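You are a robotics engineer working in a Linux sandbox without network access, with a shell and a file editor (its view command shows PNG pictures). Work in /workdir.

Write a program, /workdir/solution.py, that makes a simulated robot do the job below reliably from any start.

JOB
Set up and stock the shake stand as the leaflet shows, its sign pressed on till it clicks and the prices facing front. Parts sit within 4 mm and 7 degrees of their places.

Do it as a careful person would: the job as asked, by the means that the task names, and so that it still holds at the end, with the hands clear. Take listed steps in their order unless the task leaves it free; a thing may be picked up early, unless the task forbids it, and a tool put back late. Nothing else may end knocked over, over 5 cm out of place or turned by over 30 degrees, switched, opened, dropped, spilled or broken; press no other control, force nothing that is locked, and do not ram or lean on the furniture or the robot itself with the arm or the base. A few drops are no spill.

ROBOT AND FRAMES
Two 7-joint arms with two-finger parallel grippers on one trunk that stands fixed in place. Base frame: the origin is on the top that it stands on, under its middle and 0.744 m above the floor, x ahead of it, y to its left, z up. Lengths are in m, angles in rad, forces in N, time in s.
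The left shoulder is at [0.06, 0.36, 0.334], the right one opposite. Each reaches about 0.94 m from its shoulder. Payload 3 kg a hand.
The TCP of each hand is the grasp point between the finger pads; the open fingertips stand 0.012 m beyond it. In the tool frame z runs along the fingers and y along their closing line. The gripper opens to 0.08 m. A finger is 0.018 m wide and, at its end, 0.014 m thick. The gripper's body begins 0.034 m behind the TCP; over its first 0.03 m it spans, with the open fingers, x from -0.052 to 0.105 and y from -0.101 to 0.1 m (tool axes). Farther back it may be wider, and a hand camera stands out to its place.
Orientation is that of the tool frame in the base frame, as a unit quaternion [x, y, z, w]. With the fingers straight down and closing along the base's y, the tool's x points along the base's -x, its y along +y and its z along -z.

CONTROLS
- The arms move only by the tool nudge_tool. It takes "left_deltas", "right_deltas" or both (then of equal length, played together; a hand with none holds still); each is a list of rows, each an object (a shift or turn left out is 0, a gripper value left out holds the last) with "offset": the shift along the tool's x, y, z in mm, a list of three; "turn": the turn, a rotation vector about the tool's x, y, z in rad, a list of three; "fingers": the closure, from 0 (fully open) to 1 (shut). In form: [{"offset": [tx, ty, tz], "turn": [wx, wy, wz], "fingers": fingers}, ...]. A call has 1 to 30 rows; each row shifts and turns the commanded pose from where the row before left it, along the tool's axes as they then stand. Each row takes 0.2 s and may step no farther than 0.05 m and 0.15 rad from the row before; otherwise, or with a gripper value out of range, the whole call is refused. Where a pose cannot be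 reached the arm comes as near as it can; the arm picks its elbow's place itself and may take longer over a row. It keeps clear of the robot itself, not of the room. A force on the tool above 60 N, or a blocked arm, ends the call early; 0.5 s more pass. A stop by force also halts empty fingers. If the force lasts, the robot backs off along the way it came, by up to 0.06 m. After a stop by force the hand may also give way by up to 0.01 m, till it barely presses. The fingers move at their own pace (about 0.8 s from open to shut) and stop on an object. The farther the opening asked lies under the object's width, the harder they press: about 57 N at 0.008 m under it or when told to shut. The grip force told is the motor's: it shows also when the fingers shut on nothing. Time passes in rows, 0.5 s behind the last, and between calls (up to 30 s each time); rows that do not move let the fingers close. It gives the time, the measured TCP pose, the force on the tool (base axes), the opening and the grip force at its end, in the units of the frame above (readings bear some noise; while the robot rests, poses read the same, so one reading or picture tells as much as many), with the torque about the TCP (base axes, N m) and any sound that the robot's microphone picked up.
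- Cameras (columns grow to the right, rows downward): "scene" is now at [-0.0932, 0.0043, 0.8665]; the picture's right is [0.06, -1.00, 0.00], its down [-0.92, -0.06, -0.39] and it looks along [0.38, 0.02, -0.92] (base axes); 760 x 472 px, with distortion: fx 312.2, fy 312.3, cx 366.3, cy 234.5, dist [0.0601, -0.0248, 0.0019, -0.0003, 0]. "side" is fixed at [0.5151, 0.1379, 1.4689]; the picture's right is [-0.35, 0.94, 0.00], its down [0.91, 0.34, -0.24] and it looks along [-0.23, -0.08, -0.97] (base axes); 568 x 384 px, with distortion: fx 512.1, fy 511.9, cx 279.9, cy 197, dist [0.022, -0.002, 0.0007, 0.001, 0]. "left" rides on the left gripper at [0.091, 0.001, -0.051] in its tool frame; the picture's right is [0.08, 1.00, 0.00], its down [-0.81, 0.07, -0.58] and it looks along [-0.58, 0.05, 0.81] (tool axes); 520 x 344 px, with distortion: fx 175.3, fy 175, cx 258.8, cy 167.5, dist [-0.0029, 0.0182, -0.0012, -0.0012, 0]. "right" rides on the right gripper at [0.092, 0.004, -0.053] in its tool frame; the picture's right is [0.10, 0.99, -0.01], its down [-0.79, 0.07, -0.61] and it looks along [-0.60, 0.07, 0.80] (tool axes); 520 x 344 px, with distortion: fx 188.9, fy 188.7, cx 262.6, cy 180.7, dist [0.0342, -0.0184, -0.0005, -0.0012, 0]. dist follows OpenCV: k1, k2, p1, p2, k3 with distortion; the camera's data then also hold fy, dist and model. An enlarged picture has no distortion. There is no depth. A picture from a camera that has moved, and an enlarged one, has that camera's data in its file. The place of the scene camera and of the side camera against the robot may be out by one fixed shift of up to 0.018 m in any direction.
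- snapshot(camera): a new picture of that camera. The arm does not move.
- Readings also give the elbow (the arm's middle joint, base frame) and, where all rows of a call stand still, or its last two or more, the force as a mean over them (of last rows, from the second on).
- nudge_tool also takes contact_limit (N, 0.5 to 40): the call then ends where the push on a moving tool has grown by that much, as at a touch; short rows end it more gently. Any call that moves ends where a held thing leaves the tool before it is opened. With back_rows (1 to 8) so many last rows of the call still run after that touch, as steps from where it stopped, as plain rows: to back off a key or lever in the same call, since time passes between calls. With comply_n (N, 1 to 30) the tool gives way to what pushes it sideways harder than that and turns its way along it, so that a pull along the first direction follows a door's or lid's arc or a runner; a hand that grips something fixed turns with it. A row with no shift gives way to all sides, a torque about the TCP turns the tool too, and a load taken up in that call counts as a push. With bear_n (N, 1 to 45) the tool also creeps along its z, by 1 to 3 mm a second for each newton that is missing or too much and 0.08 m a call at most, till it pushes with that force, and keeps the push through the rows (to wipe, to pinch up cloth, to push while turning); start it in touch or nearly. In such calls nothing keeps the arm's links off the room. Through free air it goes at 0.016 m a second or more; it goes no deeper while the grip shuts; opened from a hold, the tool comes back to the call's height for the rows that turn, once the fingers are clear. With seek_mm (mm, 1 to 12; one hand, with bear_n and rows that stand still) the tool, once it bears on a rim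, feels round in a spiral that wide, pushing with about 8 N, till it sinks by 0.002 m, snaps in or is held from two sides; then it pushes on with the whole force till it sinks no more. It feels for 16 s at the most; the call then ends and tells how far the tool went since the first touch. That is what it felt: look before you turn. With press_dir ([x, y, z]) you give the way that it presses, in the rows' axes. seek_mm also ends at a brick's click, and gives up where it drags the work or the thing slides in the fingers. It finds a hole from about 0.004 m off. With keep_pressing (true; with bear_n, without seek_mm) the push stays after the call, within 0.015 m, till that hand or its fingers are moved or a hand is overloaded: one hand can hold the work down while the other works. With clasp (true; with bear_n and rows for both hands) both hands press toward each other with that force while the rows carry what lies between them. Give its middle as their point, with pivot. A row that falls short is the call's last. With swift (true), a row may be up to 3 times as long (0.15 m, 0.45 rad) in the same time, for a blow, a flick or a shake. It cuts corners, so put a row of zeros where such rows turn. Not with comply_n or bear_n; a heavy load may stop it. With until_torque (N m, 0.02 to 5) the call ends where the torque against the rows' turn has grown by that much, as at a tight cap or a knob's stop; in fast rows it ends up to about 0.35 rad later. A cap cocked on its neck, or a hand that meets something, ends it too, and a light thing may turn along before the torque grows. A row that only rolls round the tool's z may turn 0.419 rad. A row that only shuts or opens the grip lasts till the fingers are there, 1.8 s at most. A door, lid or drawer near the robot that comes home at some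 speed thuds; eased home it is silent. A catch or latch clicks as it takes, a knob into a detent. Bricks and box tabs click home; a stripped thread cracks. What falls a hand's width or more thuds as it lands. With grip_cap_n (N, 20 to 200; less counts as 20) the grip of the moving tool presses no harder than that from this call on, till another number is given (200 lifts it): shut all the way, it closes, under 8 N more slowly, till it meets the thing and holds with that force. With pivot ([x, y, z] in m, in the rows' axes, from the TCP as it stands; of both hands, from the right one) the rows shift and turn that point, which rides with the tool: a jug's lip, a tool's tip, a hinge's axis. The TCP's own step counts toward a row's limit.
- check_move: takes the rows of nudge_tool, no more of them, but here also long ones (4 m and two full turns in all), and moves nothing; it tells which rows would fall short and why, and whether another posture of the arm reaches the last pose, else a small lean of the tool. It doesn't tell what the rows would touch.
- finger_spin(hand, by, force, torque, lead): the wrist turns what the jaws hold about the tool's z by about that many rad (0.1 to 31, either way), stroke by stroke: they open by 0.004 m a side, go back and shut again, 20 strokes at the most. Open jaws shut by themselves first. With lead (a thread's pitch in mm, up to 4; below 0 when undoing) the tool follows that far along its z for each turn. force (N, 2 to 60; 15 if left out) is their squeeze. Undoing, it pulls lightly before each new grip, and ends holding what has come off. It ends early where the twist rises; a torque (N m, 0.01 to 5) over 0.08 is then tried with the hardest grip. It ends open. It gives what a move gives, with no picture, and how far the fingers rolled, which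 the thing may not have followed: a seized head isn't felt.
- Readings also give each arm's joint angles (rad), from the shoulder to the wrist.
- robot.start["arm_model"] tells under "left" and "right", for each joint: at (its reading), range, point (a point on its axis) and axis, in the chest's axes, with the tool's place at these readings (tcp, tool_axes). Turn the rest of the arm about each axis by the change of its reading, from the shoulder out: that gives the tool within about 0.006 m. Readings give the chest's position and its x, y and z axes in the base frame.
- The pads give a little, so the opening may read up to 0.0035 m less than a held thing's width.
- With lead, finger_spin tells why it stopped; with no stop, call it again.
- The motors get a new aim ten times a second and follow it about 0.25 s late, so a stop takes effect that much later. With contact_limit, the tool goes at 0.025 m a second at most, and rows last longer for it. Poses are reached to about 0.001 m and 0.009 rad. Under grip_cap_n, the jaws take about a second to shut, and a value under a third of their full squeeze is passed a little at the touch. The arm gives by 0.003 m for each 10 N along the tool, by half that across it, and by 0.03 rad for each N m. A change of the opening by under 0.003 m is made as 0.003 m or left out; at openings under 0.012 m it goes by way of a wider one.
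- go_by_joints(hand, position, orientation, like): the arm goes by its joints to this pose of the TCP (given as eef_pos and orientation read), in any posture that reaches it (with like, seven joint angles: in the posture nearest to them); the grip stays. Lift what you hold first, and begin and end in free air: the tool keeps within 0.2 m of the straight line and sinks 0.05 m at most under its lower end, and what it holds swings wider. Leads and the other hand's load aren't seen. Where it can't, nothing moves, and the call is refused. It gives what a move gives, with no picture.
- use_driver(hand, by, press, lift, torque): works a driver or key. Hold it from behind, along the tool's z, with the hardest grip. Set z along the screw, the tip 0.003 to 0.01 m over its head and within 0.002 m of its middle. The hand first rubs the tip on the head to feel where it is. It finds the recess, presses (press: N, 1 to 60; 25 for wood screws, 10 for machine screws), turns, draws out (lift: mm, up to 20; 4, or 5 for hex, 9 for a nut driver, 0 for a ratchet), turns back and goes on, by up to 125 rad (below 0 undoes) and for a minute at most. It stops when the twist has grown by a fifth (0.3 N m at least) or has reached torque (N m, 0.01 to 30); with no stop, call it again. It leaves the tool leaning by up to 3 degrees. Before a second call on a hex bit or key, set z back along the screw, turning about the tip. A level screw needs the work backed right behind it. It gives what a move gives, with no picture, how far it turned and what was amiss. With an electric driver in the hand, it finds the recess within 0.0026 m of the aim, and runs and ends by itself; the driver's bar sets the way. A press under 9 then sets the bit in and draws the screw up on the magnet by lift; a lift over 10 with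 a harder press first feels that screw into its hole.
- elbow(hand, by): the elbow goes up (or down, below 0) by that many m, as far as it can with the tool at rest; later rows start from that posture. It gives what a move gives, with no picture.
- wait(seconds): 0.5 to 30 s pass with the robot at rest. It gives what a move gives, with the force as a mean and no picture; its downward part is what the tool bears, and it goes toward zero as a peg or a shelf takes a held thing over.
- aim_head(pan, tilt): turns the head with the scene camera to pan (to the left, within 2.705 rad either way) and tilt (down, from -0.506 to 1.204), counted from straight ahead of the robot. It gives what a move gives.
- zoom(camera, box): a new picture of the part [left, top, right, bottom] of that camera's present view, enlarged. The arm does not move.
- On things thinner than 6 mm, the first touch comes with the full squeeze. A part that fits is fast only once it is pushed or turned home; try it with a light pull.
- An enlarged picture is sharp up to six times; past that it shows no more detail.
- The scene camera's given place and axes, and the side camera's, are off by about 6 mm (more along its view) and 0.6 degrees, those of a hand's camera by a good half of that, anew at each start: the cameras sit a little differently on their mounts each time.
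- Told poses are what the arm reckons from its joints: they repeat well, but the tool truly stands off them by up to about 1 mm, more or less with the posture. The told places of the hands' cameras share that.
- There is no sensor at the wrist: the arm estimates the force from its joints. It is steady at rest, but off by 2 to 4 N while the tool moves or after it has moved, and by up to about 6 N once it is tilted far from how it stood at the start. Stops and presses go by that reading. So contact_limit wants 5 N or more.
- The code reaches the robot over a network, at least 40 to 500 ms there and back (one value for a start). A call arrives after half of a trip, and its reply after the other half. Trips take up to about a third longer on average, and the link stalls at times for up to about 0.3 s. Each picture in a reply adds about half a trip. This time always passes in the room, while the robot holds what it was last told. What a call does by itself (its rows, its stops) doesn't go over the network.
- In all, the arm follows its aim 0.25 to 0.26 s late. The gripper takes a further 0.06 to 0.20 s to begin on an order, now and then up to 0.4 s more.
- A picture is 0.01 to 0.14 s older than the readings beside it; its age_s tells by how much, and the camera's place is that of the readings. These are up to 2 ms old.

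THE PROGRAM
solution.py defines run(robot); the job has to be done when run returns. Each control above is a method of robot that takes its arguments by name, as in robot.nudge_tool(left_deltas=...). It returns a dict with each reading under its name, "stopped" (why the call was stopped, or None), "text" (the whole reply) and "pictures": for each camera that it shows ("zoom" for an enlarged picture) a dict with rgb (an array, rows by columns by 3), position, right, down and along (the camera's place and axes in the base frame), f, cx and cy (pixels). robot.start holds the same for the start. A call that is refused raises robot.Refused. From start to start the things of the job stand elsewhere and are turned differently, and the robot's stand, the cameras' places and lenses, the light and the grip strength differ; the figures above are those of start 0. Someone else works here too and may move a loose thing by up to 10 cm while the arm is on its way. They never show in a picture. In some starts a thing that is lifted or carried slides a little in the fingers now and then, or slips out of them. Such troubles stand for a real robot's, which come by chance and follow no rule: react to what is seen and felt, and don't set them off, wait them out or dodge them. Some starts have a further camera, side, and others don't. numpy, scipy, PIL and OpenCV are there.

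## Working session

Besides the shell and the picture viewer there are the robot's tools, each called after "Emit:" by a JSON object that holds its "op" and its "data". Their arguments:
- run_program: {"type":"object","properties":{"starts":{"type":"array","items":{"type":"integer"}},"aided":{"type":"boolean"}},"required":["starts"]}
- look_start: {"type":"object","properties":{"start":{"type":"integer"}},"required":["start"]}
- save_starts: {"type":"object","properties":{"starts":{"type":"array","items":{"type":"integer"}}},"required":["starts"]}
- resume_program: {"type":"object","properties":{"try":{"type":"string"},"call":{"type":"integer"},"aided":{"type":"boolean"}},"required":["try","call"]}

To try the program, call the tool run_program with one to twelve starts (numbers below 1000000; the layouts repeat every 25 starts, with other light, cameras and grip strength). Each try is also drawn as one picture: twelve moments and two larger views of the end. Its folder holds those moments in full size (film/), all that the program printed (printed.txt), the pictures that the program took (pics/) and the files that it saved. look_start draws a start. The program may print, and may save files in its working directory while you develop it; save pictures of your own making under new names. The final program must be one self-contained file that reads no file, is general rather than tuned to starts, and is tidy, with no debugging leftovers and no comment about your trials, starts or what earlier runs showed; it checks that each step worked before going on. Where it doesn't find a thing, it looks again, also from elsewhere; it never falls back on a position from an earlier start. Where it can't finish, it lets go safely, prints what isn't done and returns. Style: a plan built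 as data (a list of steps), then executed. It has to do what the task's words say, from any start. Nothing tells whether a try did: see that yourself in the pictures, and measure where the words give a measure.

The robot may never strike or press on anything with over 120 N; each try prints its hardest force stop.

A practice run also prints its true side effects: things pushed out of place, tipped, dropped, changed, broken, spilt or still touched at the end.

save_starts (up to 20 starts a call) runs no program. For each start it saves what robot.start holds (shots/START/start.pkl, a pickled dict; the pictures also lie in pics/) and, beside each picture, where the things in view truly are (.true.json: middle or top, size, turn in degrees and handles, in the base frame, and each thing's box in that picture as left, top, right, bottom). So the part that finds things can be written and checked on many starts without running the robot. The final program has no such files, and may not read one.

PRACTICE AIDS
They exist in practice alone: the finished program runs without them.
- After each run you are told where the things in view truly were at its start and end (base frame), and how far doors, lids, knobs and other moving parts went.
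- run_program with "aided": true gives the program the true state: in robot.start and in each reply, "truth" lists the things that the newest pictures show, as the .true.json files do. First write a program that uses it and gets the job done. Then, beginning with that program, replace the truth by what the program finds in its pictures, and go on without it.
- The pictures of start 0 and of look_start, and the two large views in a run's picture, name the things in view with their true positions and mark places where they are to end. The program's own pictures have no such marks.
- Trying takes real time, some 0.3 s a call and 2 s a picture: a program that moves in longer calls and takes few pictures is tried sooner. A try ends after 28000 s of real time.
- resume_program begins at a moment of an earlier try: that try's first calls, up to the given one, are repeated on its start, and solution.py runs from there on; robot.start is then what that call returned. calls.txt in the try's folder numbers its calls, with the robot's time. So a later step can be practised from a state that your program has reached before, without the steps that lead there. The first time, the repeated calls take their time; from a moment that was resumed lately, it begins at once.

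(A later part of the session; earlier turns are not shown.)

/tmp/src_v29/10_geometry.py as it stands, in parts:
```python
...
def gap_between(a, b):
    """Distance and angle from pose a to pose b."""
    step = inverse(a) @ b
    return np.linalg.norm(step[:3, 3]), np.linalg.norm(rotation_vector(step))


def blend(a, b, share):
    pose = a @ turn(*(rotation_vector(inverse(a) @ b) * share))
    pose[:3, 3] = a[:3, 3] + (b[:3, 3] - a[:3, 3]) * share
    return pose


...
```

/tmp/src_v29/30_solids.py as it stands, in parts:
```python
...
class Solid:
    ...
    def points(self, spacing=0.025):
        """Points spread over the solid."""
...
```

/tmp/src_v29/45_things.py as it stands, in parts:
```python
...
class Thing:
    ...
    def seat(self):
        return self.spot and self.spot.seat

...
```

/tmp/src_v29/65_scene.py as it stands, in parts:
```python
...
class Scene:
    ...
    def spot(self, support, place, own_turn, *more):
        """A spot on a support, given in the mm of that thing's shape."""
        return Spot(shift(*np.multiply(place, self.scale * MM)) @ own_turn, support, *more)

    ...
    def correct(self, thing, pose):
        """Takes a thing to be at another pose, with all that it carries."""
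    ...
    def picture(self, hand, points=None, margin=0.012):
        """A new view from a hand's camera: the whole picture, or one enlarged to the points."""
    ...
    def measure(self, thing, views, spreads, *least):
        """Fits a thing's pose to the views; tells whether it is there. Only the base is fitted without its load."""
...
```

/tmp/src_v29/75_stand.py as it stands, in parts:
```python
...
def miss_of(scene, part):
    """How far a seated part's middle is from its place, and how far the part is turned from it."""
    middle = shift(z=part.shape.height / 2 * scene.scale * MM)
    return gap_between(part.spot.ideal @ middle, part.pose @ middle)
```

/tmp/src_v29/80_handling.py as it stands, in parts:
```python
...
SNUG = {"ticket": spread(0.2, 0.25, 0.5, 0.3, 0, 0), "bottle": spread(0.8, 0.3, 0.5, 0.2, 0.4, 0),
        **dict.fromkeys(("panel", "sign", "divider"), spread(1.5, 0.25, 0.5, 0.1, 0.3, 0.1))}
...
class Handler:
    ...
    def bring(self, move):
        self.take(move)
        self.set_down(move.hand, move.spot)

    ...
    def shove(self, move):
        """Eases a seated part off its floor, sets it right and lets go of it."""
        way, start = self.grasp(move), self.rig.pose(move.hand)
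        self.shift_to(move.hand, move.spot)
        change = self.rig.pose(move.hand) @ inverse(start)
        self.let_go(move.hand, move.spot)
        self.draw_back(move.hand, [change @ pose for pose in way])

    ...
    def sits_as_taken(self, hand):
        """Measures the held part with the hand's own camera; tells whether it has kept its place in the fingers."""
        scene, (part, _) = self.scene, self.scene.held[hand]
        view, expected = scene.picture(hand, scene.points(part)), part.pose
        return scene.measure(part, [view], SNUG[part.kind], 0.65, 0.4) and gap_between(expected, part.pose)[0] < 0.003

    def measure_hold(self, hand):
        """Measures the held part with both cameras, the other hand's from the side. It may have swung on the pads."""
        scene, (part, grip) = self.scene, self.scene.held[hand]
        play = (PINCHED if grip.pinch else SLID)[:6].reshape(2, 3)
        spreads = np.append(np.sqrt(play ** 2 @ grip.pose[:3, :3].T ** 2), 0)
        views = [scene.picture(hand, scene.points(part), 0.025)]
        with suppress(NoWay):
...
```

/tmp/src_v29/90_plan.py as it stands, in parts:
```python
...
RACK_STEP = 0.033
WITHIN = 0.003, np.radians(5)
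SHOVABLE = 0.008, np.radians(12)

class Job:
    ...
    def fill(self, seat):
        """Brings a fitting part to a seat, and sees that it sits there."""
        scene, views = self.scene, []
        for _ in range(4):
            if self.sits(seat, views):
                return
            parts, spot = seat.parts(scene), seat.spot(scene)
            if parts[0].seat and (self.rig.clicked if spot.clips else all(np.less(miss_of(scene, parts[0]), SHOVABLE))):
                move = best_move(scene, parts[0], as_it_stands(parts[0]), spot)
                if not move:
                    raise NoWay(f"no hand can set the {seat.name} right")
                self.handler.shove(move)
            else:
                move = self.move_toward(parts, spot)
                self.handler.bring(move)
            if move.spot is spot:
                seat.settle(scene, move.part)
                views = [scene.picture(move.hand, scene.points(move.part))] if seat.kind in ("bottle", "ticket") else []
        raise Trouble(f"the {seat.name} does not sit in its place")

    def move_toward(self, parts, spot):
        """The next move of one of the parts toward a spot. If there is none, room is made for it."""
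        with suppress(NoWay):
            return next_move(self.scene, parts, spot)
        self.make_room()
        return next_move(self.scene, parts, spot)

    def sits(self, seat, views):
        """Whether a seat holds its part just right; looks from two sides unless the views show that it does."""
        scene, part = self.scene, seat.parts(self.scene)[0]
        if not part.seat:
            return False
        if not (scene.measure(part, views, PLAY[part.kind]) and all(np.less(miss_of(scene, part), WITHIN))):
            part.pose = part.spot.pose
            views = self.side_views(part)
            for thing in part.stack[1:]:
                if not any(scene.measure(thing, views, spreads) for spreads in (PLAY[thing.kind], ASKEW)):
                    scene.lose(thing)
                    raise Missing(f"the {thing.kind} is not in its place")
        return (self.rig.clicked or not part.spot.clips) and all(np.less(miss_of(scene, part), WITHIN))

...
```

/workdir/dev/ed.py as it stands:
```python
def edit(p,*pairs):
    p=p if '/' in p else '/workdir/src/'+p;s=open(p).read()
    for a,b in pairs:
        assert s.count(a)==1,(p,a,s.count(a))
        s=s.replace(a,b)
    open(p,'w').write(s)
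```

```bash
cd /workdir && python - <<'E'
exec(open('/workdir/dev/ed.py').read())
edit('80_handling.py',('''        """Measures the held part with the hand's own camera; tells whether it has kept its place in the fingers."""
        scene, (part, _) = self.scene, self.scene.held[hand]
        view, expected = scene.picture(hand, scene.points(part)), part.pose
        return scene.measure(part, [view], SNUG[part.kind], 0.65, 0.4) and gap_between(expected, part.pose)[0] < 0.003
''','''        """Measures the held part with the hand's own camera; tells whether it has kept its place in the fingers.

        That one view is no surer than the grip itself was, so the part is taken to lie between the two.
        """
        scene, (part, _) = self.scene, self.scene.held[hand]
        view, expected = scene.picture(hand, scene.points(part)), part.pose
        kept = scene.measure(part, [view], SNUG[part.kind], 0.65, 0.4) and gap_between(expected, part.pose)[0] < 0.003
        if kept:
            scene.correct(part, blend(expected, part.pose, 0.45))
        return kept
'''))
edit('90_plan.py',('''WITHIN = 0.003, np.radians(5)
SHOVABLE''','''
# How far a part may be off its seat: at the end, as a bottle that has just been set down, and to be shoved right.
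WITHIN = 0.003, np.radians(5)
NEAT = 0.0024, np.radians(5)
SHOVABLE'''),
('''        scene, views = self.scene, []
        for _ in range(4):
            if self.sits(seat, views):''','''        scene, views, within = self.scene, [], WITHIN
        for _ in range(4):
            if self.sits(seat, views, within):'''),
('''                self.handler.shove(move)
''','''                self.handler.shove(move)
                within = WITHIN
'''),
('''                move = self.move_toward(parts, spot)
                self.handler.bring(move)
''','''                move = self.move_toward(parts, spot)
                self.handler.bring(move)
                within = NEAT if seat.kind == "bottle" else WITHIN
'''),
('def sits(self, seat, views):','def sits(self, seat, views, within=WITHIN):'),
('''PLAY[part.kind]) and all(np.less(miss_of(scene, part), WITHIN))):''','''PLAY[part.kind]) and all(np.less(miss_of(scene, part), within))):'''),
('''part.spot.clips) and all(np.less(miss_of(scene, part), WITHIN))''','''part.spot.clips) and all(np.less(miss_of(scene, part), within))'''))
E
./mk; awk 'length>120{print FILENAME":"FNR": "length}' src/*.py; sleep 420; cat /tmp/e1.txt /tmp/e2.txt
```

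```text
src/47_fit.py:41: 121
src/49_strays.py:119: 121
src/70_grasps.py:173: 121
src/70_grasps.py:269: 124
7 ([289.0, 181.0], -88) -> [[120.0, 30.0]] [([162.0, 77.0], [300.0, -320.0]), ([305.0, 23.0], [200.0, -60.0]), ([446.0, 91.0], [400.0, -0.0]), ('left', [-0.0, 72.0], np.float64(1.0))] 84s
    p:L1.0 s:L0.9 d:L1.1 d:L2.9 b:R0.8 b:R0.9 b:L0.7 b:L1.4 b:L0.4 b:L0.3 t:L4.9L5.0 t:L3.7 t:L2.5
18 ([173.0, -133.0], 13) -> [[120.0, 60.0]] [([439.0, -143.0], [520.0, -100.0]), ('left', [88.0, 29.0], np.float64(0.5))] 72s
    p:L0.4 s:R0.5 d:L0.6 d:L1.0 b:R1.5 b:R0.7 b:R0.7 b:R2.1 b:L0.3 b:L0.6 t:L1.7 t:L3.2 t:R1.6
0 ([211.0, 8.0], 61) -> [] [] 42s
    p:R1.9 s:L1.7 d:R0.8 d:L1.4 b:L0.5 b:L0.8 b:L0.9 b:R6.7 b:L1.0 b:R1.5 t:L2.0 t:L2.2 t:L1.9
2 ([374.0, 146.0], -8) -> [] [] 35s
    p:L0.2 s:L0.2 d:L1.4 d:L1.2 b:R1.0 b:L0.9 b:L0.9 b:R1.7 b:L0.7 b:L0.3 t:L1.6 t:L1.5 t:L1.6
4 ([184.0, 41.0], -91) -> [[120.0, 0.0]] [([381.0, 52.0], [440.0, 280.0]), ('left', [-0.0, 69.0], np.float64(0.1))] 86s
1 ([378.0, 145.0], -81) -> [] [] 54s
    p:L1.1 s:L0.9 d:R1.1 d:L1.3 b:R0.9 b:L1.0 b:L0.9 b:R0.6 b:R0.3 b:L3.9 t:L3.0 t:L7.5 t:L2.3
11 ([321.0, 10.0], -76) -> [] [] 81s
    p:R3.1 s:R3.9 d:R1.0 d:L1.8 b:L0.9 b:L0.9 b:L0.8 b:L1.5 b:R1.3 b:L0.4 t:L3.2 t:L3.8L2.5 t:L3.0
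19 ([352.0, 153.0], -80) -> [] [] 37s
    p:L0.4 s:L0.7 d:R1.6 d:L0.9 b:R0.5 b:R0.8 b:L0.7 b:R0.9 b:L0.8 b:R0.3 t:L3.1 t:L1.2R3.7 t:L2.1
```

Emit:
{"op": "run_program", "data": {"starts": [407,418,401,409,413,414,424,400,404,411,420,423], "aided": true}}

```text
start 407: the program ran to its end; ended at 375 s after 157 calls; force stops 0; side effects: none; picture: runs/042_start407/film.png
truly, at the start (base frame, m): stand base middle [0.289, 0.181, 0.022], turned -88.0 degrees; punched back panel middle [0.294, 0.527, 0.082], turned -82.0 degrees; lane divider middle [0.22, 0.66, 0.034], turned 98.0 degrees; lane divider middle [0.261, 0.377, 0.034], turned 98.0 degrees; price ticket middle [0.183, 0.511, 0.025], turned 98.0 degrees; shake bottle middle [0.305, 0.023, 0.062], turned -52.0 degrees; shake bottle middle [0.446, 0.091, 0.062], turned 79.0 degrees; price ticket middle [0.194, 0.432, 0.025], turned 98.0 degrees; shake bottle middle [0.32, -0.081, 0.062], turned 157.0 degrees; shake bottle middle [0.364, -0.182, 0.062], turned -142.0 degrees; price ticket middle [0.172, 0.589, 0.025], turned 98.0 degrees; shake bottle middle [0.24, -0.186, 0.062], turned -66.0 degrees; shake bottle middle [0.162, 0.077, 0.062], turned -128.0 degrees; header sign middle [0.246, 0.52, 0.034], turned 98.0 degrees; yellow-collared spray head middle [0.205, 0.896, 0.096], turned -86.0 degrees; yellow trigger middle [0.203, 0.925, 0.142], turned to -0.0 degrees (shut 0.0, open 20.0)
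truly, at the end (base frame, m): stand base middle [0.41, 0.21, 0.022], turned -88.0 degrees; punched back panel middle [0.294, 0.527, 0.082], turned -82.0 degrees; lane divider middle [0.22, 0.66, 0.034], turned 98.0 degrees; lane divider middle [0.261, 0.377, 0.034], turned 98.0 degrees; price ticket middle [0.183, 0.511, 0.025], turned 98.0 degrees; shake bottle middle [0.401, 0.0, 0.062], turned -22.0 degrees; shake bottle middle [0.381, -0.321, 0.062], turned 19.0 degrees; price ticket middle [0.194, 0.432, 0.025], turned 98.0 degrees; shake bottle middle [0.32, -0.081, 0.062], turned 157.0 degrees; shake bottle middle [0.364, -0.182, 0.062], turned -142.0 degrees; price ticket middle [0.172, 0.589, 0.025], turned 98.0 degrees; shake bottle middle [0.24, -0.186, 0.062], turned -66.0 degrees; shake bottle middle [0.2, -0.041, 0.062], turned -128.0 degrees; header sign middle [0.246, 0.52, 0.034], turned 98.0 degrees; slotted block middle [0.241, 0.519, 0.006], turned -82.0 degrees
truly, parts that move: yellow trigger turns from 0 (shut) to 20 (open) degrees: -0 at the start, -0 to -0 on the way, -0 at the end; stapler arm turns from 0 (shut) to 9 (open) degrees: -0 at the start, -0 to -0 on the way, -0 at the end

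start 418: the program ran to its end; ended at 236 s after 113 calls; force stops 0; side effects: none; picture: runs/042_start418/film.png
truly, at the start (base frame, m): stand base middle [0.173, -0.133, 0.021], turned 13.0 degrees; punched back panel middle [0.401, 0.229, 0.076], turned -77.0 degrees; lane divider middle [0.323, 0.345, 0.031], turned 103.0 degrees; lane divider middle [0.383, 0.091, 0.031], turned 103.0 degrees; price ticket middle [0.301, 0.206, 0.024], turned 103.0 degrees; shake bottle middle [0.205, -0.389, 0.058], turned -177.0 degrees; shake bottle middle [0.412, -0.569, 0.058], turned -153.0 degrees; price ticket middle [0.318, 0.136, 0.024], turned 103.0 degrees; shake bottle middle [0.44, -0.142, 0.058], turned 150.0 degrees; shake bottle middle [0.37, -0.443, 0.058], turned -7.0 degrees; price ticket middle [0.285, 0.277, 0.024], turned 103.0 degrees; shake bottle middle [0.448, -0.461, 0.058], turned -128.0 degrees; shake bottle middle [0.405, -0.335, 0.058], turned -165.0 degrees; header sign middle [0.358, 0.219, 0.031], turned 103.0 degrees; stand leaflet middle [0.636, -0.425, 0.133], turned -85.0 degrees; slotted block middle [0.353, 0.218, 0.006], turned -77.0 degrees
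truly, at the end (base frame, m): stand base middle [0.293, -0.073, 0.021], turned 13.0 degrees; punched back panel middle [0.401, 0.229, 0.076], turned -77.0 degrees; lane divider middle [0.323, 0.345, 0.031], turned 103.0 degrees; lane divider middle [0.383, 0.091, 0.031], turned 103.0 degrees; price ticket middle [0.301, 0.206, 0.024], turned 103.0 degrees; shake bottle middle [0.205, -0.389, 0.058], turned -177.0 degrees; shake bottle middle [0.412, -0.569, 0.058], turned -153.0 degrees; price ticket middle [0.318, 0.136, 0.024], turned 103.0 degrees; shake bottle middle [0.52, -0.1, 0.058], turned 151.0 degrees; shake bottle middle [0.37, -0.443, 0.058], turned -7.0 degrees; price ticket middle [0.285, 0.277, 0.024], turned 103.0 degrees; shake bottle middle [0.448, -0.461, 0.058], turned -128.0 degrees; shake bottle middle [0.405, -0.335, 0.058], turned -165.0 degrees; header sign middle [0.358, 0.219, 0.031], turned 103.0 degrees; slotted block middle [0.353, 0.218, 0.006], turned -77.0 degrees

start 401: the program ran to its end; ended at 142 s after 78 calls; force stops 0; side effects: none; picture: runs/042_start401/film.png
truly, at the start (base frame, m): stand base middle [0.378, 0.145, 0.023], turned -81.0 degrees; punched back panel middle [0.334, 0.434, 0.08], turned -103.0 degrees; lane divider middle [0.314, 0.577, 0.034], turned 77.0 degrees; lane divider middle [0.255, 0.313, 0.034], turned 77.0 degrees; price ticket middle [0.231, 0.457, 0.026], turned 77.0 degrees; shake bottle middle [0.303, -0.187, 0.061], turned 69.0 degrees; shake bottle middle [0.31, -0.1, 0.061], turned 39.0 degrees; price ticket middle [0.214, 0.384, 0.026], turned 77.0 degrees; shake bottle middle [0.162, -0.279, 0.061], turned 133.0 degrees; shake bottle middle [0.157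, 0.057, 0.061], turned 171.0 degrees; price ticket middle [0.247, 0.53, 0.026], turned 77.0 degrees; shake bottle middle [0.148, -0.056, 0.061], turned -143.0 degrees; shake bottle middle [0.372, -0.028, 0.061], turned 98.0 degrees; header sign middle [0.289, 0.444, 0.034], turned 77.0 degrees; stand leaflet middle [0.599, -0.169, 0.138], turned -89.0 degrees; stapler arm middle [0.642, -0.571, 0.037], turned to -0.0 degrees (shut 0.0, open 9.0)
truly, at the end (base frame, m): stand base middle [0.378, 0.145, 0.023], turned -81.0 degrees; punched back panel middle [0.334, 0.434, 0.08], turned -103.0 degrees; lane divider middle [0.314, 0.577, 0.034], turned 77.0 degrees; lane divider middle [0.255, 0.313, 0.034], turned 77.0 degrees; price ticket middle [0.231, 0.457, 0.026], turned 77.0 degrees; shake bottle middle [0.303, -0.187, 0.061], turned 69.0 degrees; shake bottle middle [0.31, -0.1, 0.061], turned 39.0 degrees; price ticket middle [0.214, 0.384, 0.026], turned 77.0 degrees; shake bottle middle [0.162, -0.279, 0.061], turned 133.0 degrees; shake bottle middle [0.157, 0.057, 0.061], turned 171.0 degrees; price ticket middle [0.247, 0.53, 0.026], turned 77.0 degrees; shake bottle middle [0.148, -0.056, 0.061], turned -143.0 degrees; shake bottle middle [0.372, -0.028, 0.061], turned 98.0 degrees; header sign middle [0.289, 0.444, 0.034], turned 77.0 degrees; slotted block middle [0.285, 0.445, 0.008], turned -103.0 degrees; purple-collared spray head middle [0.364, 0.867, 0.098], turned -90.0 degrees
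truly, parts that move: stapler arm turns from 0 (shut) to 9 (open) degrees: -0 at the start, -0 to -0 on the way, -0 at the end; orange trigger turns from 0 (shut) to 20 (open) degrees: -0 at the start, -0 to -0 on the way, -0 at the end

start 409: the program ran to its end; ended at 260 s after 116 calls; force stops 0; side effects: none; picture: runs/042_start409/film.png
truly, at the start (base frame, m): stand base middle [0.281, 0.098, 0.014], turned -125.0 degrees; punched back panel middle [0.355, 0.39, 0.069], turned -89.0 degrees; lane divider middle [0.304, 0.52, 0.025], turned 91.0 degrees; lane divider middle [0.308, 0.258, 0.025], turned 91.0 degrees; price ticket middle [0.253, 0.388, 0.017], turned 91.0 degrees; shake bottle middle [0.352, -0.11, 0.051], turned -148.0 degrees; shake bottle middle [0.269, -0.128, 0.051], turned -152.0 degrees; price ticket middle [0.254, 0.316, 0.017], turned 91.0 degrees; shake bottle middle [0.13, -0.077, 0.051], turned 160.0 degrees; shake bottle middle [0.35, -0.226, 0.051], turned 82.0 degrees; price ticket middle [0.252, 0.461, 0.017], turned 91.0 degrees; shake bottle middle [0.448, -0.262, 0.051], turned 92.0 degrees; shake bottle middle [0.353, -0.378, 0.051], turned -115.0 degrees; header sign middle [0.311, 0.389, 0.025], turned 91.0 degrees; stand leaflet middle [0.609, -0.272, 0.126], turned -92.0 degrees; stapler arm middle [0.632, -0.625, 0.029], turned to -0.0 degrees (shut 0.0, open 9.0)
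truly, at the end (base frame, m): stand base middle [0.371, 0.068, 0.014], turned -124.0 degrees; punched back panel middle [0.355, 0.39, 0.069], turned -89.0 degrees; lane divider middle [0.304, 0.52, 0.025], turned 91.0 degrees; lane divider middle [0.308, 0.258, 0.025], turned 91.0 degrees; price ticket middle [0.253, 0.388, 0.017], turned 91.0 degrees; shake bottle middle [0.519, 0.218, 0.051], turned -117.0 degrees; shake bottle middle [0.269, -0.128, 0.051], turned -152.0 degrees; price ticket middle [0.254, 0.316, 0.017], turned 91.0 degrees; shake bottle middle [0.13, -0.077, 0.051], turned 160.0 degrees; shake bottle middle [0.35, -0.226, 0.051], turned 82.0 degrees; price ticket middle [0.252, 0.461, 0.017], turned 91.0 degrees; shake bottle middle [0.448, -0.262, 0.051], turned 92.0 degrees; shake bottle middle [0.353, -0.378, 0.051], turned -115.0 degrees; header sign middle [0.311, 0.389, 0.025], turned 91.0 degrees; stand leaflet middle [0.609, -0.272, 0.126], turned -92.0 degrees; jerky box middle [0.34, -0.763, 0.017], turned -82.0 degrees
truly, parts that move: stapler arm turns from 0 (shut) to 9 (open) degrees: -0 at the start, -0 to -0 on the way, -0 at the end

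start 413: the program ran to its end; ended at 413 s after 124 calls; force stops 0; side effects: none; picture: runs/042_start413/film.png
truly, at the start (base frame, m): stand base middle [0.246, 0.145, 0.026], turned -61.0 degrees; punched back panel middle [0.377, 0.474, 0.087], turned -94.0 degrees; lane divider middle [0.334, 0.622, 0.037], turned 86.0 degrees; lane divider middle [0.311, 0.334, 0.037], turned 86.0 degrees; price ticket middle [0.264, 0.482, 0.029], turned 86.0 degrees; shake bottle middle [0.429, 0.087, 0.066], turned -167.0 degrees; shake bottle middle [0.234, -0.239, 0.066], turned -63.0 degrees; price ticket middle [0.258, 0.403, 0.029], turned 86.0 degrees; shake bottle middle [0.542, 0.14, 0.066], turned -40.0 degrees; shake bottle middle [0.462, 0.001, 0.066], turned 18.0 degrees; price ticket middle [0.27, 0.562, 0.029], turned 86.0 degrees; shake bottle middle [0.232, -0.065, 0.066], turned -96.0 degrees; shake bottle middle [0.459, -0.183, 0.066], turned 59.0 degrees; header sign middle [0.328, 0.478, 0.037], turned 86.0 degrees; stand leaflet middle [0.632, -0.147, 0.133], turned -87.0 degrees; slotted block middle [0.323, 0.478, 0.01], turned -94.0 degrees
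truly, at the end (base frame, m): stand base middle [0.276, 0.145, 0.026], turned -61.0 degrees; punched back panel middle [0.377, 0.474, 0.087], turned -94.0 degrees; lane divider middle [0.334, 0.622, 0.037], turned 86.0 degrees; lane divider middle [0.311, 0.334, 0.037], turned 86.0 degrees; price ticket middle [0.264, 0.482, 0.029], turned 86.0 degrees; shake bottle middle [0.5, 0.28, 0.066], turned -107.0 degrees; shake bottle middle [0.234, -0.239, 0.066], turned -63.0 degrees; price ticket middle [0.258, 0.403, 0.029], turned 86.0 degrees; shake bottle middle [0.542, 0.14, 0.066], turned -40.0 degrees; shake bottle middle [0.462, 0.001, 0.066], turned 18.0 degrees; price ticket middle [0.27, 0.562, 0.029], turned 86.0 degrees; shake bottle middle [0.232, -0.065, 0.066], turned -96.0 degrees; shake bottle middle [0.459, -0.183, 0.066], turned 59.0 degrees; header sign middle [0.328, 0.478, 0.037], turned 86.0 degrees; slotted block middle [0.323, 0.478, 0.01], turned -94.0 degrees; yellow mailer left inner wall middle [0.245, -0.789, 0.002], turned to 0.0 degrees (shut 90.0, open 0.0)
truly, parts that move: stapler arm turns from 0 (shut) to 9 (open) degrees: -0 at the start, -0 to -0 on the way, -0 at the end; yellow mailer left inner wall turns from 90 (shut) to 0 (open) degrees: 0 at the start, 0 to 0 on the way, 0 at the end; yellow mailer left wall top turns from 90 (shut) to 0 (open) degrees: 0 at the start, 0 to 0 on the way, 0 at the end

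start 414: the program ran to its end; ended at 143 s after 78 calls; force stops 0; side effects: none; picture: runs/042_start414/film.png
truly, at the start (base frame, m): stand base middle [0.221, -0.001, 0.019], turned 34.0 degrees; punched back panel middle [0.275, 0.335, 0.077], turned -89.0 degrees; lane divider middle [0.221, 0.472, 0.03], turned 91.0 degrees; lane divider middle [0.225, 0.196, 0.03], turned 91.0 degrees; price ticket middle [0.167, 0.333, 0.022], turned 91.0 degrees; shake bottle middle [0.406, -0.154, 0.058], turned 99.0 degrees; shake bottle middle [0.171, -0.167, 0.058], turned -62.0 degrees; price ticket middle [0.168, 0.256, 0.022], turned 91.0 degrees; shake bottle middle [0.394, -0.368, 0.058], turned 104.0 degrees; shake bottle middle [0.451, -0.262, 0.058], turned -177.0 degrees; price ticket middle [0.166, 0.41, 0.022], turned 91.0 degrees; shake bottle middle [0.331, -0.302, 0.058], turned -57.0 degrees; shake bottle middle [0.448, 0.102, 0.058], turned -108.0 degrees; header sign middle [0.228, 0.334, 0.03], turned 91.0 degrees; stand leaflet middle [0.619, -0.329, 0.132], turned -87.0 degrees; stapler arm middle [0.666, -0.691, 0.034], turned to -0.0 degrees (shut 0.0, open 9.0)
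truly, at the end (base frame, m): stand base middle [0.221, -0.001, 0.019], turned 34.0 degrees; punched back panel middle [0.275, 0.335, 0.077], turned -89.0 degrees; lane divider middle [0.221, 0.472, 0.03], turned 91.0 degrees; lane divider middle [0.225, 0.196, 0.03], turned 91.0 degrees; price ticket middle [0.167, 0.333, 0.022], turned 91.0 degrees; shake bottle middle [0.406, -0.154, 0.058], turned 99.0 degrees; shake bottle middle [0.171, -0.167, 0.058], turned -62.0 degrees; price ticket middle [0.168, 0.256, 0.022], turned 91.0 degrees; shake bottle middle [0.394, -0.368, 0.058], turned 104.0 degrees; shake bottle middle [0.451, -0.262, 0.058], turned -177.0 degrees; price ticket middle [0.166, 0.41, 0.022], turned 91.0 degrees; shake bottle middle [0.331, -0.302, 0.058], turned -57.0 degrees; shake bottle middle [0.448, 0.102, 0.058], turned -108.0 degrees; header sign middle [0.228, 0.334, 0.03], turned 91.0 degrees; slotted block middle [0.223, 0.334, 0.004], turned -89.0 degrees; yellow-collared spray head middle [0.245, 0.727, 0.093], turned -87.0 degrees
truly, parts that move: stapler arm turns from 0 (shut) to 9 (open) degrees: -0 at the start, -0 to -0 on the way, -0 at the end

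start 424: the program ran to its end; ended at 305 s after 158 calls; force stops 0; side effects: none; picture: runs/042_start424/film.png
truly, at the start (base frame, m): stand base middle [0.278, 0.007, 0.022], turned -90.0 degrees; punched back panel middle [0.429, 0.338, 0.079], turned -105.0 degrees; lane divider middle [0.415, 0.482, 0.033], turned 75.0 degrees; lane divider middle [0.344, 0.222, 0.033], turned 75.0 degrees; price ticket middle [0.326, 0.366, 0.025], turned 75.0 degrees; shake bottle middle [0.298, -0.412, 0.06], turned 58.0 degrees; shake bottle middle [0.44, -0.101, 0.06], turned -86.0 degrees; price ticket middle [0.306, 0.294, 0.025], turned 75.0 degrees; shake bottle middle [0.38, -0.226, 0.06], turned -87.0 degrees; shake bottle middle [0.219, -0.169, 0.06], turned -147.0 degrees; price ticket middle [0.346, 0.439, 0.025], turned 75.0 degrees; shake bottle middle [0.308, -0.3, 0.06], turned 73.0 degrees; shake bottle middle [0.463, 0.065, 0.06], turned -177.0 degrees; header sign middle [0.384, 0.351, 0.033], turned 75.0 degrees; stand leaflet middle [0.591, -0.345, 0.12], turned -85.0 degrees; slotted block middle [0.379, 0.352, 0.007], turned -105.0 degrees
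truly, at the end (base frame, m): stand base middle [0.286, 0.038, 0.022], turned -89.0 degrees; punched back panel middle [0.429, 0.338, 0.079], turned -105.0 degrees; lane divider middle [0.415, 0.482, 0.033], turned 75.0 degrees; lane divider middle [0.344, 0.222, 0.033], turned 75.0 degrees; price ticket middle [0.326, 0.366, 0.025], turned 75.0 degrees; shake bottle middle [0.298, -0.412, 0.06], turned 58.0 degrees; shake bottle middle [0.44, -0.101, 0.06], turned -86.0 degrees; price ticket middle [0.306, 0.294, 0.025], turned 75.0 degrees; shake bottle middle [0.38, -0.226, 0.06], turned -87.0 degrees; shake bottle middle [0.219, -0.169, 0.06], turned -147.0 degrees; price ticket middle [0.346, 0.439, 0.025], turned 75.0 degrees; shake bottle middle [0.308, -0.3, 0.06], turned 73.0 degrees; shake bottle middle [0.54, 0.1, 0.06], turned -147.0 degrees; header sign middle [0.384, 0.351, 0.033], turned 75.0 degrees; slotted block middle [0.379, 0.352, 0.007], turned -105.0 degrees; protein bar middle [0.225, -0.832, 0.006], turned -5.0 degrees
find the base: the left camera cannot make out the base

start 400: the program ran to its end; ended at 153 s after 82 calls; force stops 0; side effects: none; picture: runs/042_start400/film.png
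truly, at the start (base frame, m): stand base middle [0.211, 0.008, 0.018], turned 61.0 degrees; punched back panel middle [0.323, 0.4, 0.072], turned -85.0 degrees; lane divider middle [0.266, 0.523, 0.029], turned 95.0 degrees; lane divider middle [0.286, 0.269, 0.029], turned 95.0 degrees; price ticket middle [0.224, 0.392, 0.021], turned 95.0 degrees; shake bottle middle [0.287, -0.166, 0.054], turned -8.0 degrees; shake bottle middle [0.321, -0.284, 0.054], turned -148.0 degrees; price ticket middle [0.229, 0.321, 0.021], turned 95.0 degrees; shake bottle middle [0.277, -0.395, 0.054], turned -165.0 degrees; price ticket middle [0.218, 0.462, 0.021], turned 95.0 degrees; shake bottle middle [0.199, -0.165, 0.054], turned 156.0 degrees; shake bottle middle [0.376, -0.199, 0.054], turned 61.0 degrees; header sign middle [0.28, 0.396, 0.029], turned 95.0 degrees; stand leaflet middle [0.515, -0.3, 0.12], turned -94.0 degrees; stapler arm middle [0.51, -0.699, 0.036], turned to -0.0 degrees (shut 0.0, open 9.0)
truly, at the end (base frame, m): stand base middle [0.211, 0.008, 0.018], turned 61.0 degrees; punched back panel middle [0.323, 0.4, 0.072], turned -85.0 degrees; lane divider middle [0.266, 0.523, 0.029], turned 95.0 degrees; lane divider middle [0.286, 0.269, 0.029], turned 95.0 degrees; price ticket middle [0.224, 0.392, 0.021], turned 95.0 degrees; shake bottle middle [0.287, -0.166, 0.054], turned -8.0 degrees; shake bottle middle [0.321, -0.284, 0.054], turned -148.0 degrees; price ticket middle [0.229, 0.321, 0.021], turned 95.0 degrees; shake bottle middle [0.147, -0.44, 0.054], turned 87.0 degrees; shake bottle middle [0.277, -0.395, 0.054], turned -165.0 degrees; price ticket middle [0.218, 0.462, 0.021], turned 95.0 degrees; shake bottle middle [0.199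, -0.165, 0.054], turned 156.0 degrees; shake bottle middle [0.376, -0.199, 0.054], turned 61.0 degrees; header sign middle [0.28, 0.396, 0.029], turned 95.0 degrees; slotted block middle [0.276, 0.396, 0.004], turned -85.0 degrees; purple-collared spray head middle [0.345, 0.757, 0.095], turned -94.0 degrees
truly, parts that move: stapler arm turns from 0 (shut) to 9 (open) degrees: -0 at the start, -0 to -0 on the way, -0 at the end; yellow trigger turns from 0 (shut) to 20 (open) degrees: -0 at the start, -0 to -0 on the way, -0 at the end

start 404: the program ran to its end; ended at 237 s after 113 calls; force stops 0; side effects: none; picture: runs/042_start404/film.png
truly, at the start (base frame, m): stand base middle [0.184, 0.041, 0.017], turned -91.0 degrees; punched back panel middle [0.309, 0.353, 0.075], turned -106.0 degrees; lane divider middle [0.298, 0.499, 0.028], turned 74.0 degrees; lane divider middle [0.221, 0.236, 0.028], turned 74.0 degrees; price ticket middle [0.206, 0.383, 0.02], turned 74.0 degrees; shake bottle middle [0.459, 0.138, 0.056], turned 89.0 degrees; shake bottle middle [0.326, -0.208, 0.056], turned 3.0 degrees; price ticket middle [0.184, 0.31, 0.02], turned 74.0 degrees; shake bottle middle [0.104, -0.137, 0.056], turned 63.0 degrees; shake bottle middle [0.425, -0.206, 0.056], turned 102.0 degrees; price ticket middle [0.227, 0.456, 0.02], turned 74.0 degrees; shake bottle middle [0.465, -0.065, 0.056], turned -67.0 degrees; shake bottle middle [0.381, 0.052, 0.056], turned -124.0 degrees; header sign middle [0.264, 0.366, 0.028], turned 74.0 degrees; stand leaflet middle [0.631, -0.23, 0.136], turned -89.0 degrees; calculator middle [0.575, 0.53, 0.002], turned -76.0 degrees
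truly, at the end (base frame, m): stand base middle [0.306, 0.04, 0.017], turned -91.0 degrees; punched back panel middle [0.309, 0.353, 0.075], turned -106.0 degrees; lane divider middle [0.298, 0.499, 0.028], turned 74.0 degrees; lane divider middle [0.221, 0.236, 0.028], turned 74.0 degrees; price ticket middle [0.206, 0.383, 0.02], turned 74.0 degrees; shake bottle middle [0.459, 0.138, 0.056], turned 89.0 degrees; shake bottle middle [0.326, -0.208, 0.056], turned 3.0 degrees; price ticket middle [0.184, 0.31, 0.02], turned 74.0 degrees; shake bottle middle [0.104, -0.137, 0.056], turned 63.0 degrees; shake bottle middle [0.425, -0.206, 0.056], turned 102.0 degrees; price ticket middle [0.227, 0.456, 0.02], turned 74.0 degrees; shake bottle middle [0.465, -0.065, 0.056], turned -67.0 degrees; shake bottle middle [0.44, 0.28, 0.056], turned -94.0 degrees; header sign middle [0.264, 0.366, 0.028], turned 74.0 degrees; stand leaflet middle [0.631, -0.23, 0.136], turned -89.0 degrees; slotted block middle [0.259, 0.367, 0.002], turned -106.0 degrees
truly, parts that move: stapler arm turns from 0 (shut) to 9 (open) degrees: -0 at the start, -0 to -0 on the way, -0 at the end

start 411: the program ran to its end; ended at 172 s after 77 calls; force stops 0; side effects: none; picture: runs/042_start411/film.png
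truly, at the start (base frame, m): stand base middle [0.321, 0.01, 0.023], turned -76.0 degrees; punched back panel middle [0.292, 0.328, 0.083], turned -98.0 degrees; lane divider middle [0.26, 0.475, 0.035], turned 82.0 degrees; lane divider middle [0.218, 0.196, 0.035], turned 82.0 degrees; price ticket middle [0.182, 0.344, 0.026], turned 82.0 degrees; shake bottle middle [0.18, -0.232, 0.063], turned 1.0 degrees; shake bottle middle [0.457, 0.121, 0.063], turned 30.0 degrees; price ticket middle [0.171, 0.266, 0.026], turned 82.0 degrees; shake bottle middle [0.428, -0.274, 0.063], turned 96.0 degrees; shake bottle middle [0.474, -0.16, 0.063], turned 84.0 degrees; price ticket middle [0.194, 0.422, 0.026], turned 82.0 degrees; shake bottle middle [0.291, -0.403, 0.063], turned -108.0 degrees; shake bottle middle [0.291, -0.184, 0.063], turned 105.0 degrees; header sign middle [0.244, 0.335, 0.035], turned 82.0 degrees; stand leaflet middle [0.669, -0.233, 0.141], turned -88.0 degrees
truly, at the end (base frame, m): stand base middle [0.321, 0.01, 0.023], turned -76.0 degrees; punched back panel middle [0.292, 0.328, 0.083], turned -98.0 degrees; lane divider middle [0.26, 0.475, 0.035], turned 82.0 degrees; lane divider middle [0.218, 0.196, 0.035], turned 82.0 degrees; price ticket middle [0.182, 0.344, 0.026], turned 82.0 degrees; shake bottle middle [0.18, -0.232, 0.063], turned 1.0 degrees; shake bottle middle [0.457, 0.121, 0.063], turned 30.0 degrees; price ticket middle [0.171, 0.266, 0.026], turned 82.0 degrees; shake bottle middle [0.428, -0.274, 0.063], turned 96.0 degrees; shake bottle middle [0.474, -0.16, 0.063], turned 84.0 degrees; price ticket middle [0.194, 0.422, 0.026], turned 82.0 degrees; shake bottle middle [0.291, -0.403, 0.063], turned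 -108.0 degrees; shake bottle middle [0.291, -0.184, 0.063], turned 105.0 degrees; header sign middle [0.244, 0.335, 0.035], turned 82.0 degrees; slotted block middle [0.239, 0.336, 0.007], turned -98.0 degrees; yellow-collared spray head middle [0.264, 0.801, 0.097], turned -85.0 degrees

start 420: the program ran to its end; ended at 256 s after 114 calls; force stops 0; side effects: none; picture: runs/042_start420/film.png
truly, at the start (base frame, m): stand base middle [0.527, 0.075, 0.015], turned 96.0 degrees; punched back panel middle [0.33, 0.192, 0.072], turned -96.0 degrees; lane divider middle [0.295, 0.331, 0.026], turned 84.0 degrees; lane divider middle [0.265, 0.065, 0.026], turned 84.0 degrees; price ticket middle [0.226, 0.204, 0.018], turned 84.0 degrees; shake bottle middle [0.372, -0.306, 0.053], turned 81.0 degrees; shake bottle middle [0.284, -0.118, 0.053], turned -164.0 degrees; price ticket middle [0.218, 0.13, 0.018], turned 84.0 degrees; shake bottle middle [0.154, -0.23, 0.053], turned 141.0 degrees; shake bottle middle [0.425, -0.084, 0.053], turned 84.0 degrees; price ticket middle [0.234, 0.278, 0.018], turned 84.0 degrees; shake bottle middle [0.21, -0.323, 0.053], turned 64.0 degrees; shake bottle middle [0.147, -0.064, 0.053], turned 67.0 degrees; header sign middle [0.285, 0.197, 0.026], turned 84.0 degrees; stand leaflet middle [0.598, -0.356, 0.132], turned -91.0 degrees; calculator middle [0.653, 0.41, 0.001], turned -95.0 degrees
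truly, at the end (base frame, m): stand base middle [0.451, 0.074, 0.015], turned 97.0 degrees; punched back panel middle [0.33, 0.192, 0.072], turned -96.0 degrees; lane divider middle [0.295, 0.331, 0.026], turned 84.0 degrees; lane divider middle [0.265, 0.065, 0.026], turned 84.0 degrees; price ticket middle [0.226, 0.204, 0.018], turned 84.0 degrees; shake bottle middle [0.372, -0.306, 0.053], turned 81.0 degrees; shake bottle middle [0.284, -0.118, 0.053], turned -164.0 degrees; price ticket middle [0.218, 0.13, 0.018], turned 84.0 degrees; shake bottle middle [0.154, -0.23, 0.053], turned 141.0 degrees; shake bottle middle [0.398, -0.161, 0.053], turned 84.0 degrees; price ticket middle [0.234, 0.278, 0.018], turned 84.0 degrees; shake bottle middle [0.21, -0.323, 0.053], turned 64.0 degrees; shake bottle middle [0.147, -0.064, 0.053], turned 67.0 degrees; header sign middle [0.285, 0.197, 0.026], turned 84.0 degrees; slotted block middle [0.28, 0.198, 0.0], turned -96.0 degrees
truly, parts that move: yellow trigger turns from 0 (shut) to 20 (open) degrees: -0 at the start, -0 to -0 on the way, -0 at the end

start 423: the program ran to its end; ended at 164 s after 79 calls; force stops 0; side effects: none; picture: runs/042_start423/film.png
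truly, at the start (base frame, m): stand base middle [0.472, -0.032, 0.017], turned -162.0 degrees; punched back panel middle [0.3, 0.248, 0.077], turned -88.0 degrees; lane divider middle [0.241, 0.388, 0.029], turned 92.0 degrees; lane divider middle [0.252, 0.104, 0.029], turned 92.0 degrees; price ticket middle [0.189, 0.243, 0.021], turned 92.0 degrees; shake bottle middle [0.44, -0.447, 0.057], turned 65.0 degrees; shake bottle middle [0.349, -0.21, 0.057], turned -27.0 degrees; price ticket middle [0.192, 0.165, 0.021], turned -88.0 degrees; shake bottle middle [0.403, -0.551, 0.057], turned 23.0 degrees; shake bottle middle [0.243, -0.327, 0.057], turned -98.0 degrees; price ticket middle [0.186, 0.322, 0.021], turned 92.0 degrees; shake bottle middle [0.211, -0.19, 0.057], turned -6.0 degrees; shake bottle middle [0.403, -0.357, 0.057], turned 117.0 degrees; header sign middle [0.252, 0.246, 0.029], turned 92.0 degrees; stand leaflet middle [0.666, -0.41, 0.128], turned -85.0 degrees
truly, at the end (base frame, m): stand base middle [0.472, -0.032, 0.017], turned -162.0 degrees; punched back panel middle [0.3, 0.248, 0.077], turned -88.0 degrees; lane divider middle [0.241, 0.388, 0.029], turned 92.0 degrees; lane divider middle [0.252, 0.104, 0.029], turned 92.0 degrees; price ticket middle [0.189, 0.243, 0.021], turned 92.0 degrees; shake bottle middle [0.44, -0.447, 0.057], turned 65.0 degrees; shake bottle middle [0.349, -0.21, 0.057], turned -27.0 degrees; price ticket middle [0.192, 0.165, 0.021], turned -88.0 degrees; shake bottle middle [0.403, -0.551, 0.057], turned 23.0 degrees; shake bottle middle [0.243, -0.327, 0.057], turned -98.0 degrees; price ticket middle [0.186, 0.322, 0.021], turned 92.0 degrees; shake bottle middle [0.211, -0.19, 0.057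], turned -6.0 degrees; shake bottle middle [0.403, -0.357, 0.057], turned 117.0 degrees; header sign middle [0.252, 0.246, 0.029], turned 92.0 degrees; slotted block middle [0.247, 0.246, 0.002], turned -88.0 degrees
truly, parts that move: blue trigger turns from 0 (shut) to 20 (open) degrees: -0 at the start, -0 to -0 on the way, -0 at the end
```

```bash
cd /workdir && tail -22 runs/042_start401/log.txt | cut -c1-200; tail -3 runs/042_start407/log.txt | cut -c1-200;  cat /tmp/e1.txt /tmp/e2.txt | cut -c1-150 | tail -n +9; cut -c1-220 runs/042_start424/log.txt | head -30
```

```text
[78|141|575] route_to_better_place -> ([377.0, 145.0, -1.0], -81)  []
[78|141|575] carry_out ===== stand the back panel in the base
[78|141|575] CRASH Traceback (most recent call last):
  File "solution.py", line 3129, in run
    _run(robot);verdict(robot)
    ~~~~^^^^^^^
  File "solution.py", line 3002, in run
    if not carry_out(job, step):
           ~~~~~~~~~^^^^^^^^^^^
  File "solution.py", line 3062, in g
    r=f(*a,**k)
  File "solution.py", line 2991, in carry_out
    step.action(job, *step.arguments)
    ~~~~~~~~~~~^^^^^^^^^^^^^^^^^^^^^^
  File "solution.py", line 2848, in fill
    if self.sits(seat, views, within):
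       ~~~~~~~~~^^^^^^^^^^^^^^^^^^^^^
  File "solution.py", line 3063, in g
    if after: log(name,'->',*after(r,*a,**k))
                             ~~~~~^^^^^^^^^^
TypeError: <lambda>() takes 4 positional arguments but 5 were given

                             ~~~~~^^^^^^^^^^
TypeError: <lambda>() takes 4 positional arguments but 5 were given

4 ([184.0, 41.0], -91) -> [[120.0, 0.0]] [([381.0, 52.0], [440.0, 280.0]), ('left', [-0.0, 69.0], np.float64(0.1))] 86s
    p:L2.7 s:L2.5 d:R0.5 d:L1.4 b:R0.7 b:R0.9 b:L1.0 b:L1.0 b:L0.3 b:L0.3 t:R5.0 t:L4.7 t:R4.1
9 ([281.0, 98.0], -125) -> [[90.0, -30.0]] [([352.0, -110.0], [520.0, 220.0]), ('left', [-0.0, 66.0], np.float64(0.9))] 658s
    p:R0.9 s:L1.0 d:R0.6 d:L1.0 b:L0.5 b:L0.6 b:L0.7 b:L0.9 b:R0.7 b:L0.5 t:R2.5 t:L5.6 t:L2.2
12 ([160.0, 120.0], -95) -> [[30.0, -120.0], [150.0, -120.0]] [([444.0, -17.0], [400.0, -320.0]), ([351.0, 33.0], [540.0, 60.0]), ([197.0, -186.0], [3
    p:L0.2 s:L0.4 d:L0.9 d:L1.2 b:R0.7 b:L1.0 b:L0.8 b:R1.2 b:L0.9 b:L1.6 t:L2.9 t:R2.2 t:L2.2
13 ([246.0, 145.0], -61) -> [[30.0, 0.0]] [([429.0, 86.0], [500.0, 280.0]), ('left', [37.0, 73.0], np.float64(0.8))] 76s
    p:L0.7 s:L1.1 d:R2.9 d:L1.4 b:L2.6 b:R0.6 b:R0.6 b:L1.8 b:R0.4 b:L0.3 t:L3.9 t:L5.6 t:L1.9
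1 ([378.0, 145.0], -81) -> [] [] 54s
    p:L1.1 s:L0.9 d:R1.1 d:L1.3 b:R0.9 b:L1.0 b:L0.9 b:R0.6 b:R0.3 b:L3.9 t:L3.0 t:L7.5 t:L2.3
11 ([321.0, 10.0], -76) -> [] [] 81s
    p:R3.1 s:R3.9 d:R1.0 d:L1.8 b:L0.9 b:L0.9 b:L0.8 b:L1.5 b:R1.3 b:L0.4 t:L3.2 t:L3.8L2.5 t:L3.0
19 ([352.0, 153.0], -80) -> [] [] 37s
    p:L0.4 s:L0.7 d:R1.6 d:L0.9 b:R0.5 b:R0.8 b:L0.7 b:R0.9 b:L0.8 b:R0.3 t:L3.1 t:L1.2R3.7 t:L2.1
20 ([527.0, 75.0], 96) -> [[-75.0, 15.0]] [([423.0, -84.0], [400.0, -160.0]), ('left', [-35.0, 67.0], np.float64(4.8))] 200s
    p:R0.3 s:R0.5 d:R1.2 d:R1.3 b:L0.8 b:L0.8 b:L0.9 b:L0.4 b:L1.1 b:L1.6 t:L1.9 t:R2.6 t:R2.4
21 ([241.0, -214.0], 87) -> [] [] 475s
    p:L0.7 s:L2.4 d:L1.0 d:L0.8 b:R1.5 b:R1.8 b:R1.0 b:R1.3 b:R1.0 b:L0.8 t:R1.7 t:R1.7 t:L1.5
22 ([282.0, 116.0], 176) -> [[60.0, 0.0]] [([425.0, 30.0], [540.0, 260.0]), ('left', [-88.0, -0.0], np.float64(0.1))] 73s
    p:L0.4 s:L0.3 d:L0.8 d:L1.2 b:L0.4 b:R0.6 b:R0.7 b:L0.9 b:L0.6 b:L0.7 t:L1.9 t:L1.6 t:L2.4
23 ([472.0, -32.0], -162) -> [] [] 39s
    p:R0.7 s:R0.5 d:R1.0 d:L2.1 b:L0.6 b:L1.4 b:L0.7 b:R0.5 b:R0.4 b:R0.5 t:R3.3 t:R1.7 t:R3.4
[2|0|1] carry_out ===== draw the hands in
[4|4|3] carry_out ===== find the leaflet
[20|27|29] hunt -> leaflet [('0.67', 590.0, -351.0), ('0.38', 346.0, -17.0), ('0.37', 337.0, -128.0), ('0.36', 583.0, -187.0), ('0.36', 415.0, -214.0), ('0.34', 404.0, -87.0), ('0.33', 389.0, 154.0)]
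[20|27|49] hunt -> rack [('0.62', 380.0, 337.0), ('0.48', 394.0, 386.0)]
[20|27|58] hunt -> bottle [('0.71', 437.0, -104.0), ('0.70', 458.0, 60.0), ('0.67', 217.0, -169.0), ('0.63', 306.0, -295.0), ('0.60', 378.0, -236.0), ('0.57', 297.0, -408.0), ('0.32', 303.0, -352.0), ('0.23', 416.0, 721.
[20|27|58] carry_out ===== find the base
[20|27|69] hunt -> base [('0.93', 275.0, 7.0), ('0.57', 276.0, -45.0)]
[23|41|84] fit_support -> 5 0.91 ([277.0, 8.0, -5.0], -91) 1.005
[23|41|85] fit_support -> 5 0.74 ([284.0, 8.0, -5.0], 90) 1.007
[23|41|87] fit_support -> 5 0.76 ([284.0, 8.0, -5.0], 89) 1.009
[23|41|89] fit_support -> 5 0.92 ([277.0, 8.0, -5.0], -91) 1.006
[23|41|89] locate -> LOCATE base True ([277.0, 8.0, -5.0], -91)
[26|46|101] fit_support -> 6 0.95 ([278.0, 7.0, -5.0], -90) 1.007
[31|54|107] fit_support -> 7 0.36 ([332.0, 23.0, -5.0], -89) 1.021
[36|65|114] fit_support -> 8 0.33 ([325.0, 19.0, -5.0], -89) 1.033
[41|73|126] fit_support -> 9 0.33 ([334.0, 40.0, -5.0], -89) 1.040
[44|79|131] fit_support -> 10 0.29 ([307.0, 8.0, -5.0], -89) 0.957
[44|79|131] PRINT find the base: the left camera cannot make out the base
[45|79|133]    ODD POSTURE left [0.71, 0.431, 0.555, 1.676, -0.365, 1.597, -2.128] [-0.411, -0.09, 0.067, 2.042, 0.099, 1.521, -0.878] [-0.243, -0.093, -0.098, 2.044, 0.089, 1.517, -0.864]
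[60|103|152] hunt -> base [('0.88', 195.0, 36.0), ('0.49', 192.0, -18.0)]
[63|108|160] fit_support -> 15 0.96 ([193.0, 38.0, -5.0], -89) 1.012
[63|108|162] fit_support -> 15 0.74 ([200.0, 38.0, -5.0], 91) 1.010
[63|108|163] fit_support -> 15 0.72 ([200.0, 38.0, -5.0], 91) 1.011
[63|108|164] fit_support -> 15 0.95 ([193.0, 38.0, -5.0], -89) 1.011
[63|108|164] locate -> LOCATE base True ([193.0, 38.0, -5.0], -89)
[66|113|172] fit_support -> 16 0.93 ([193.0, 38.0, -5.0], -89) 1.009
[68|115|176]    ODD POSTURE left [0.3, -0.002, 0.562, 2.402, 0.3, 1.197, 1.279] [0.59, 0.028, 0.432, 2.33, 0.234, 1.245, -1.546] [0.377, 0.035, 0.646, 2.328, 0.222, 1.244, -1.539]
[71|122|179] fit_support -> 17 0.92 ([195.0, 36.0, -5.0], -89) 1.005
[75|128|184] fit_support -> 18 0.96 ([196.0, 38.0, -5.0], -89) 1.006
[78|133|195] fit_support -> 19 0.86 ([194.0, 39.0, -5.0], -89) 1.005
```

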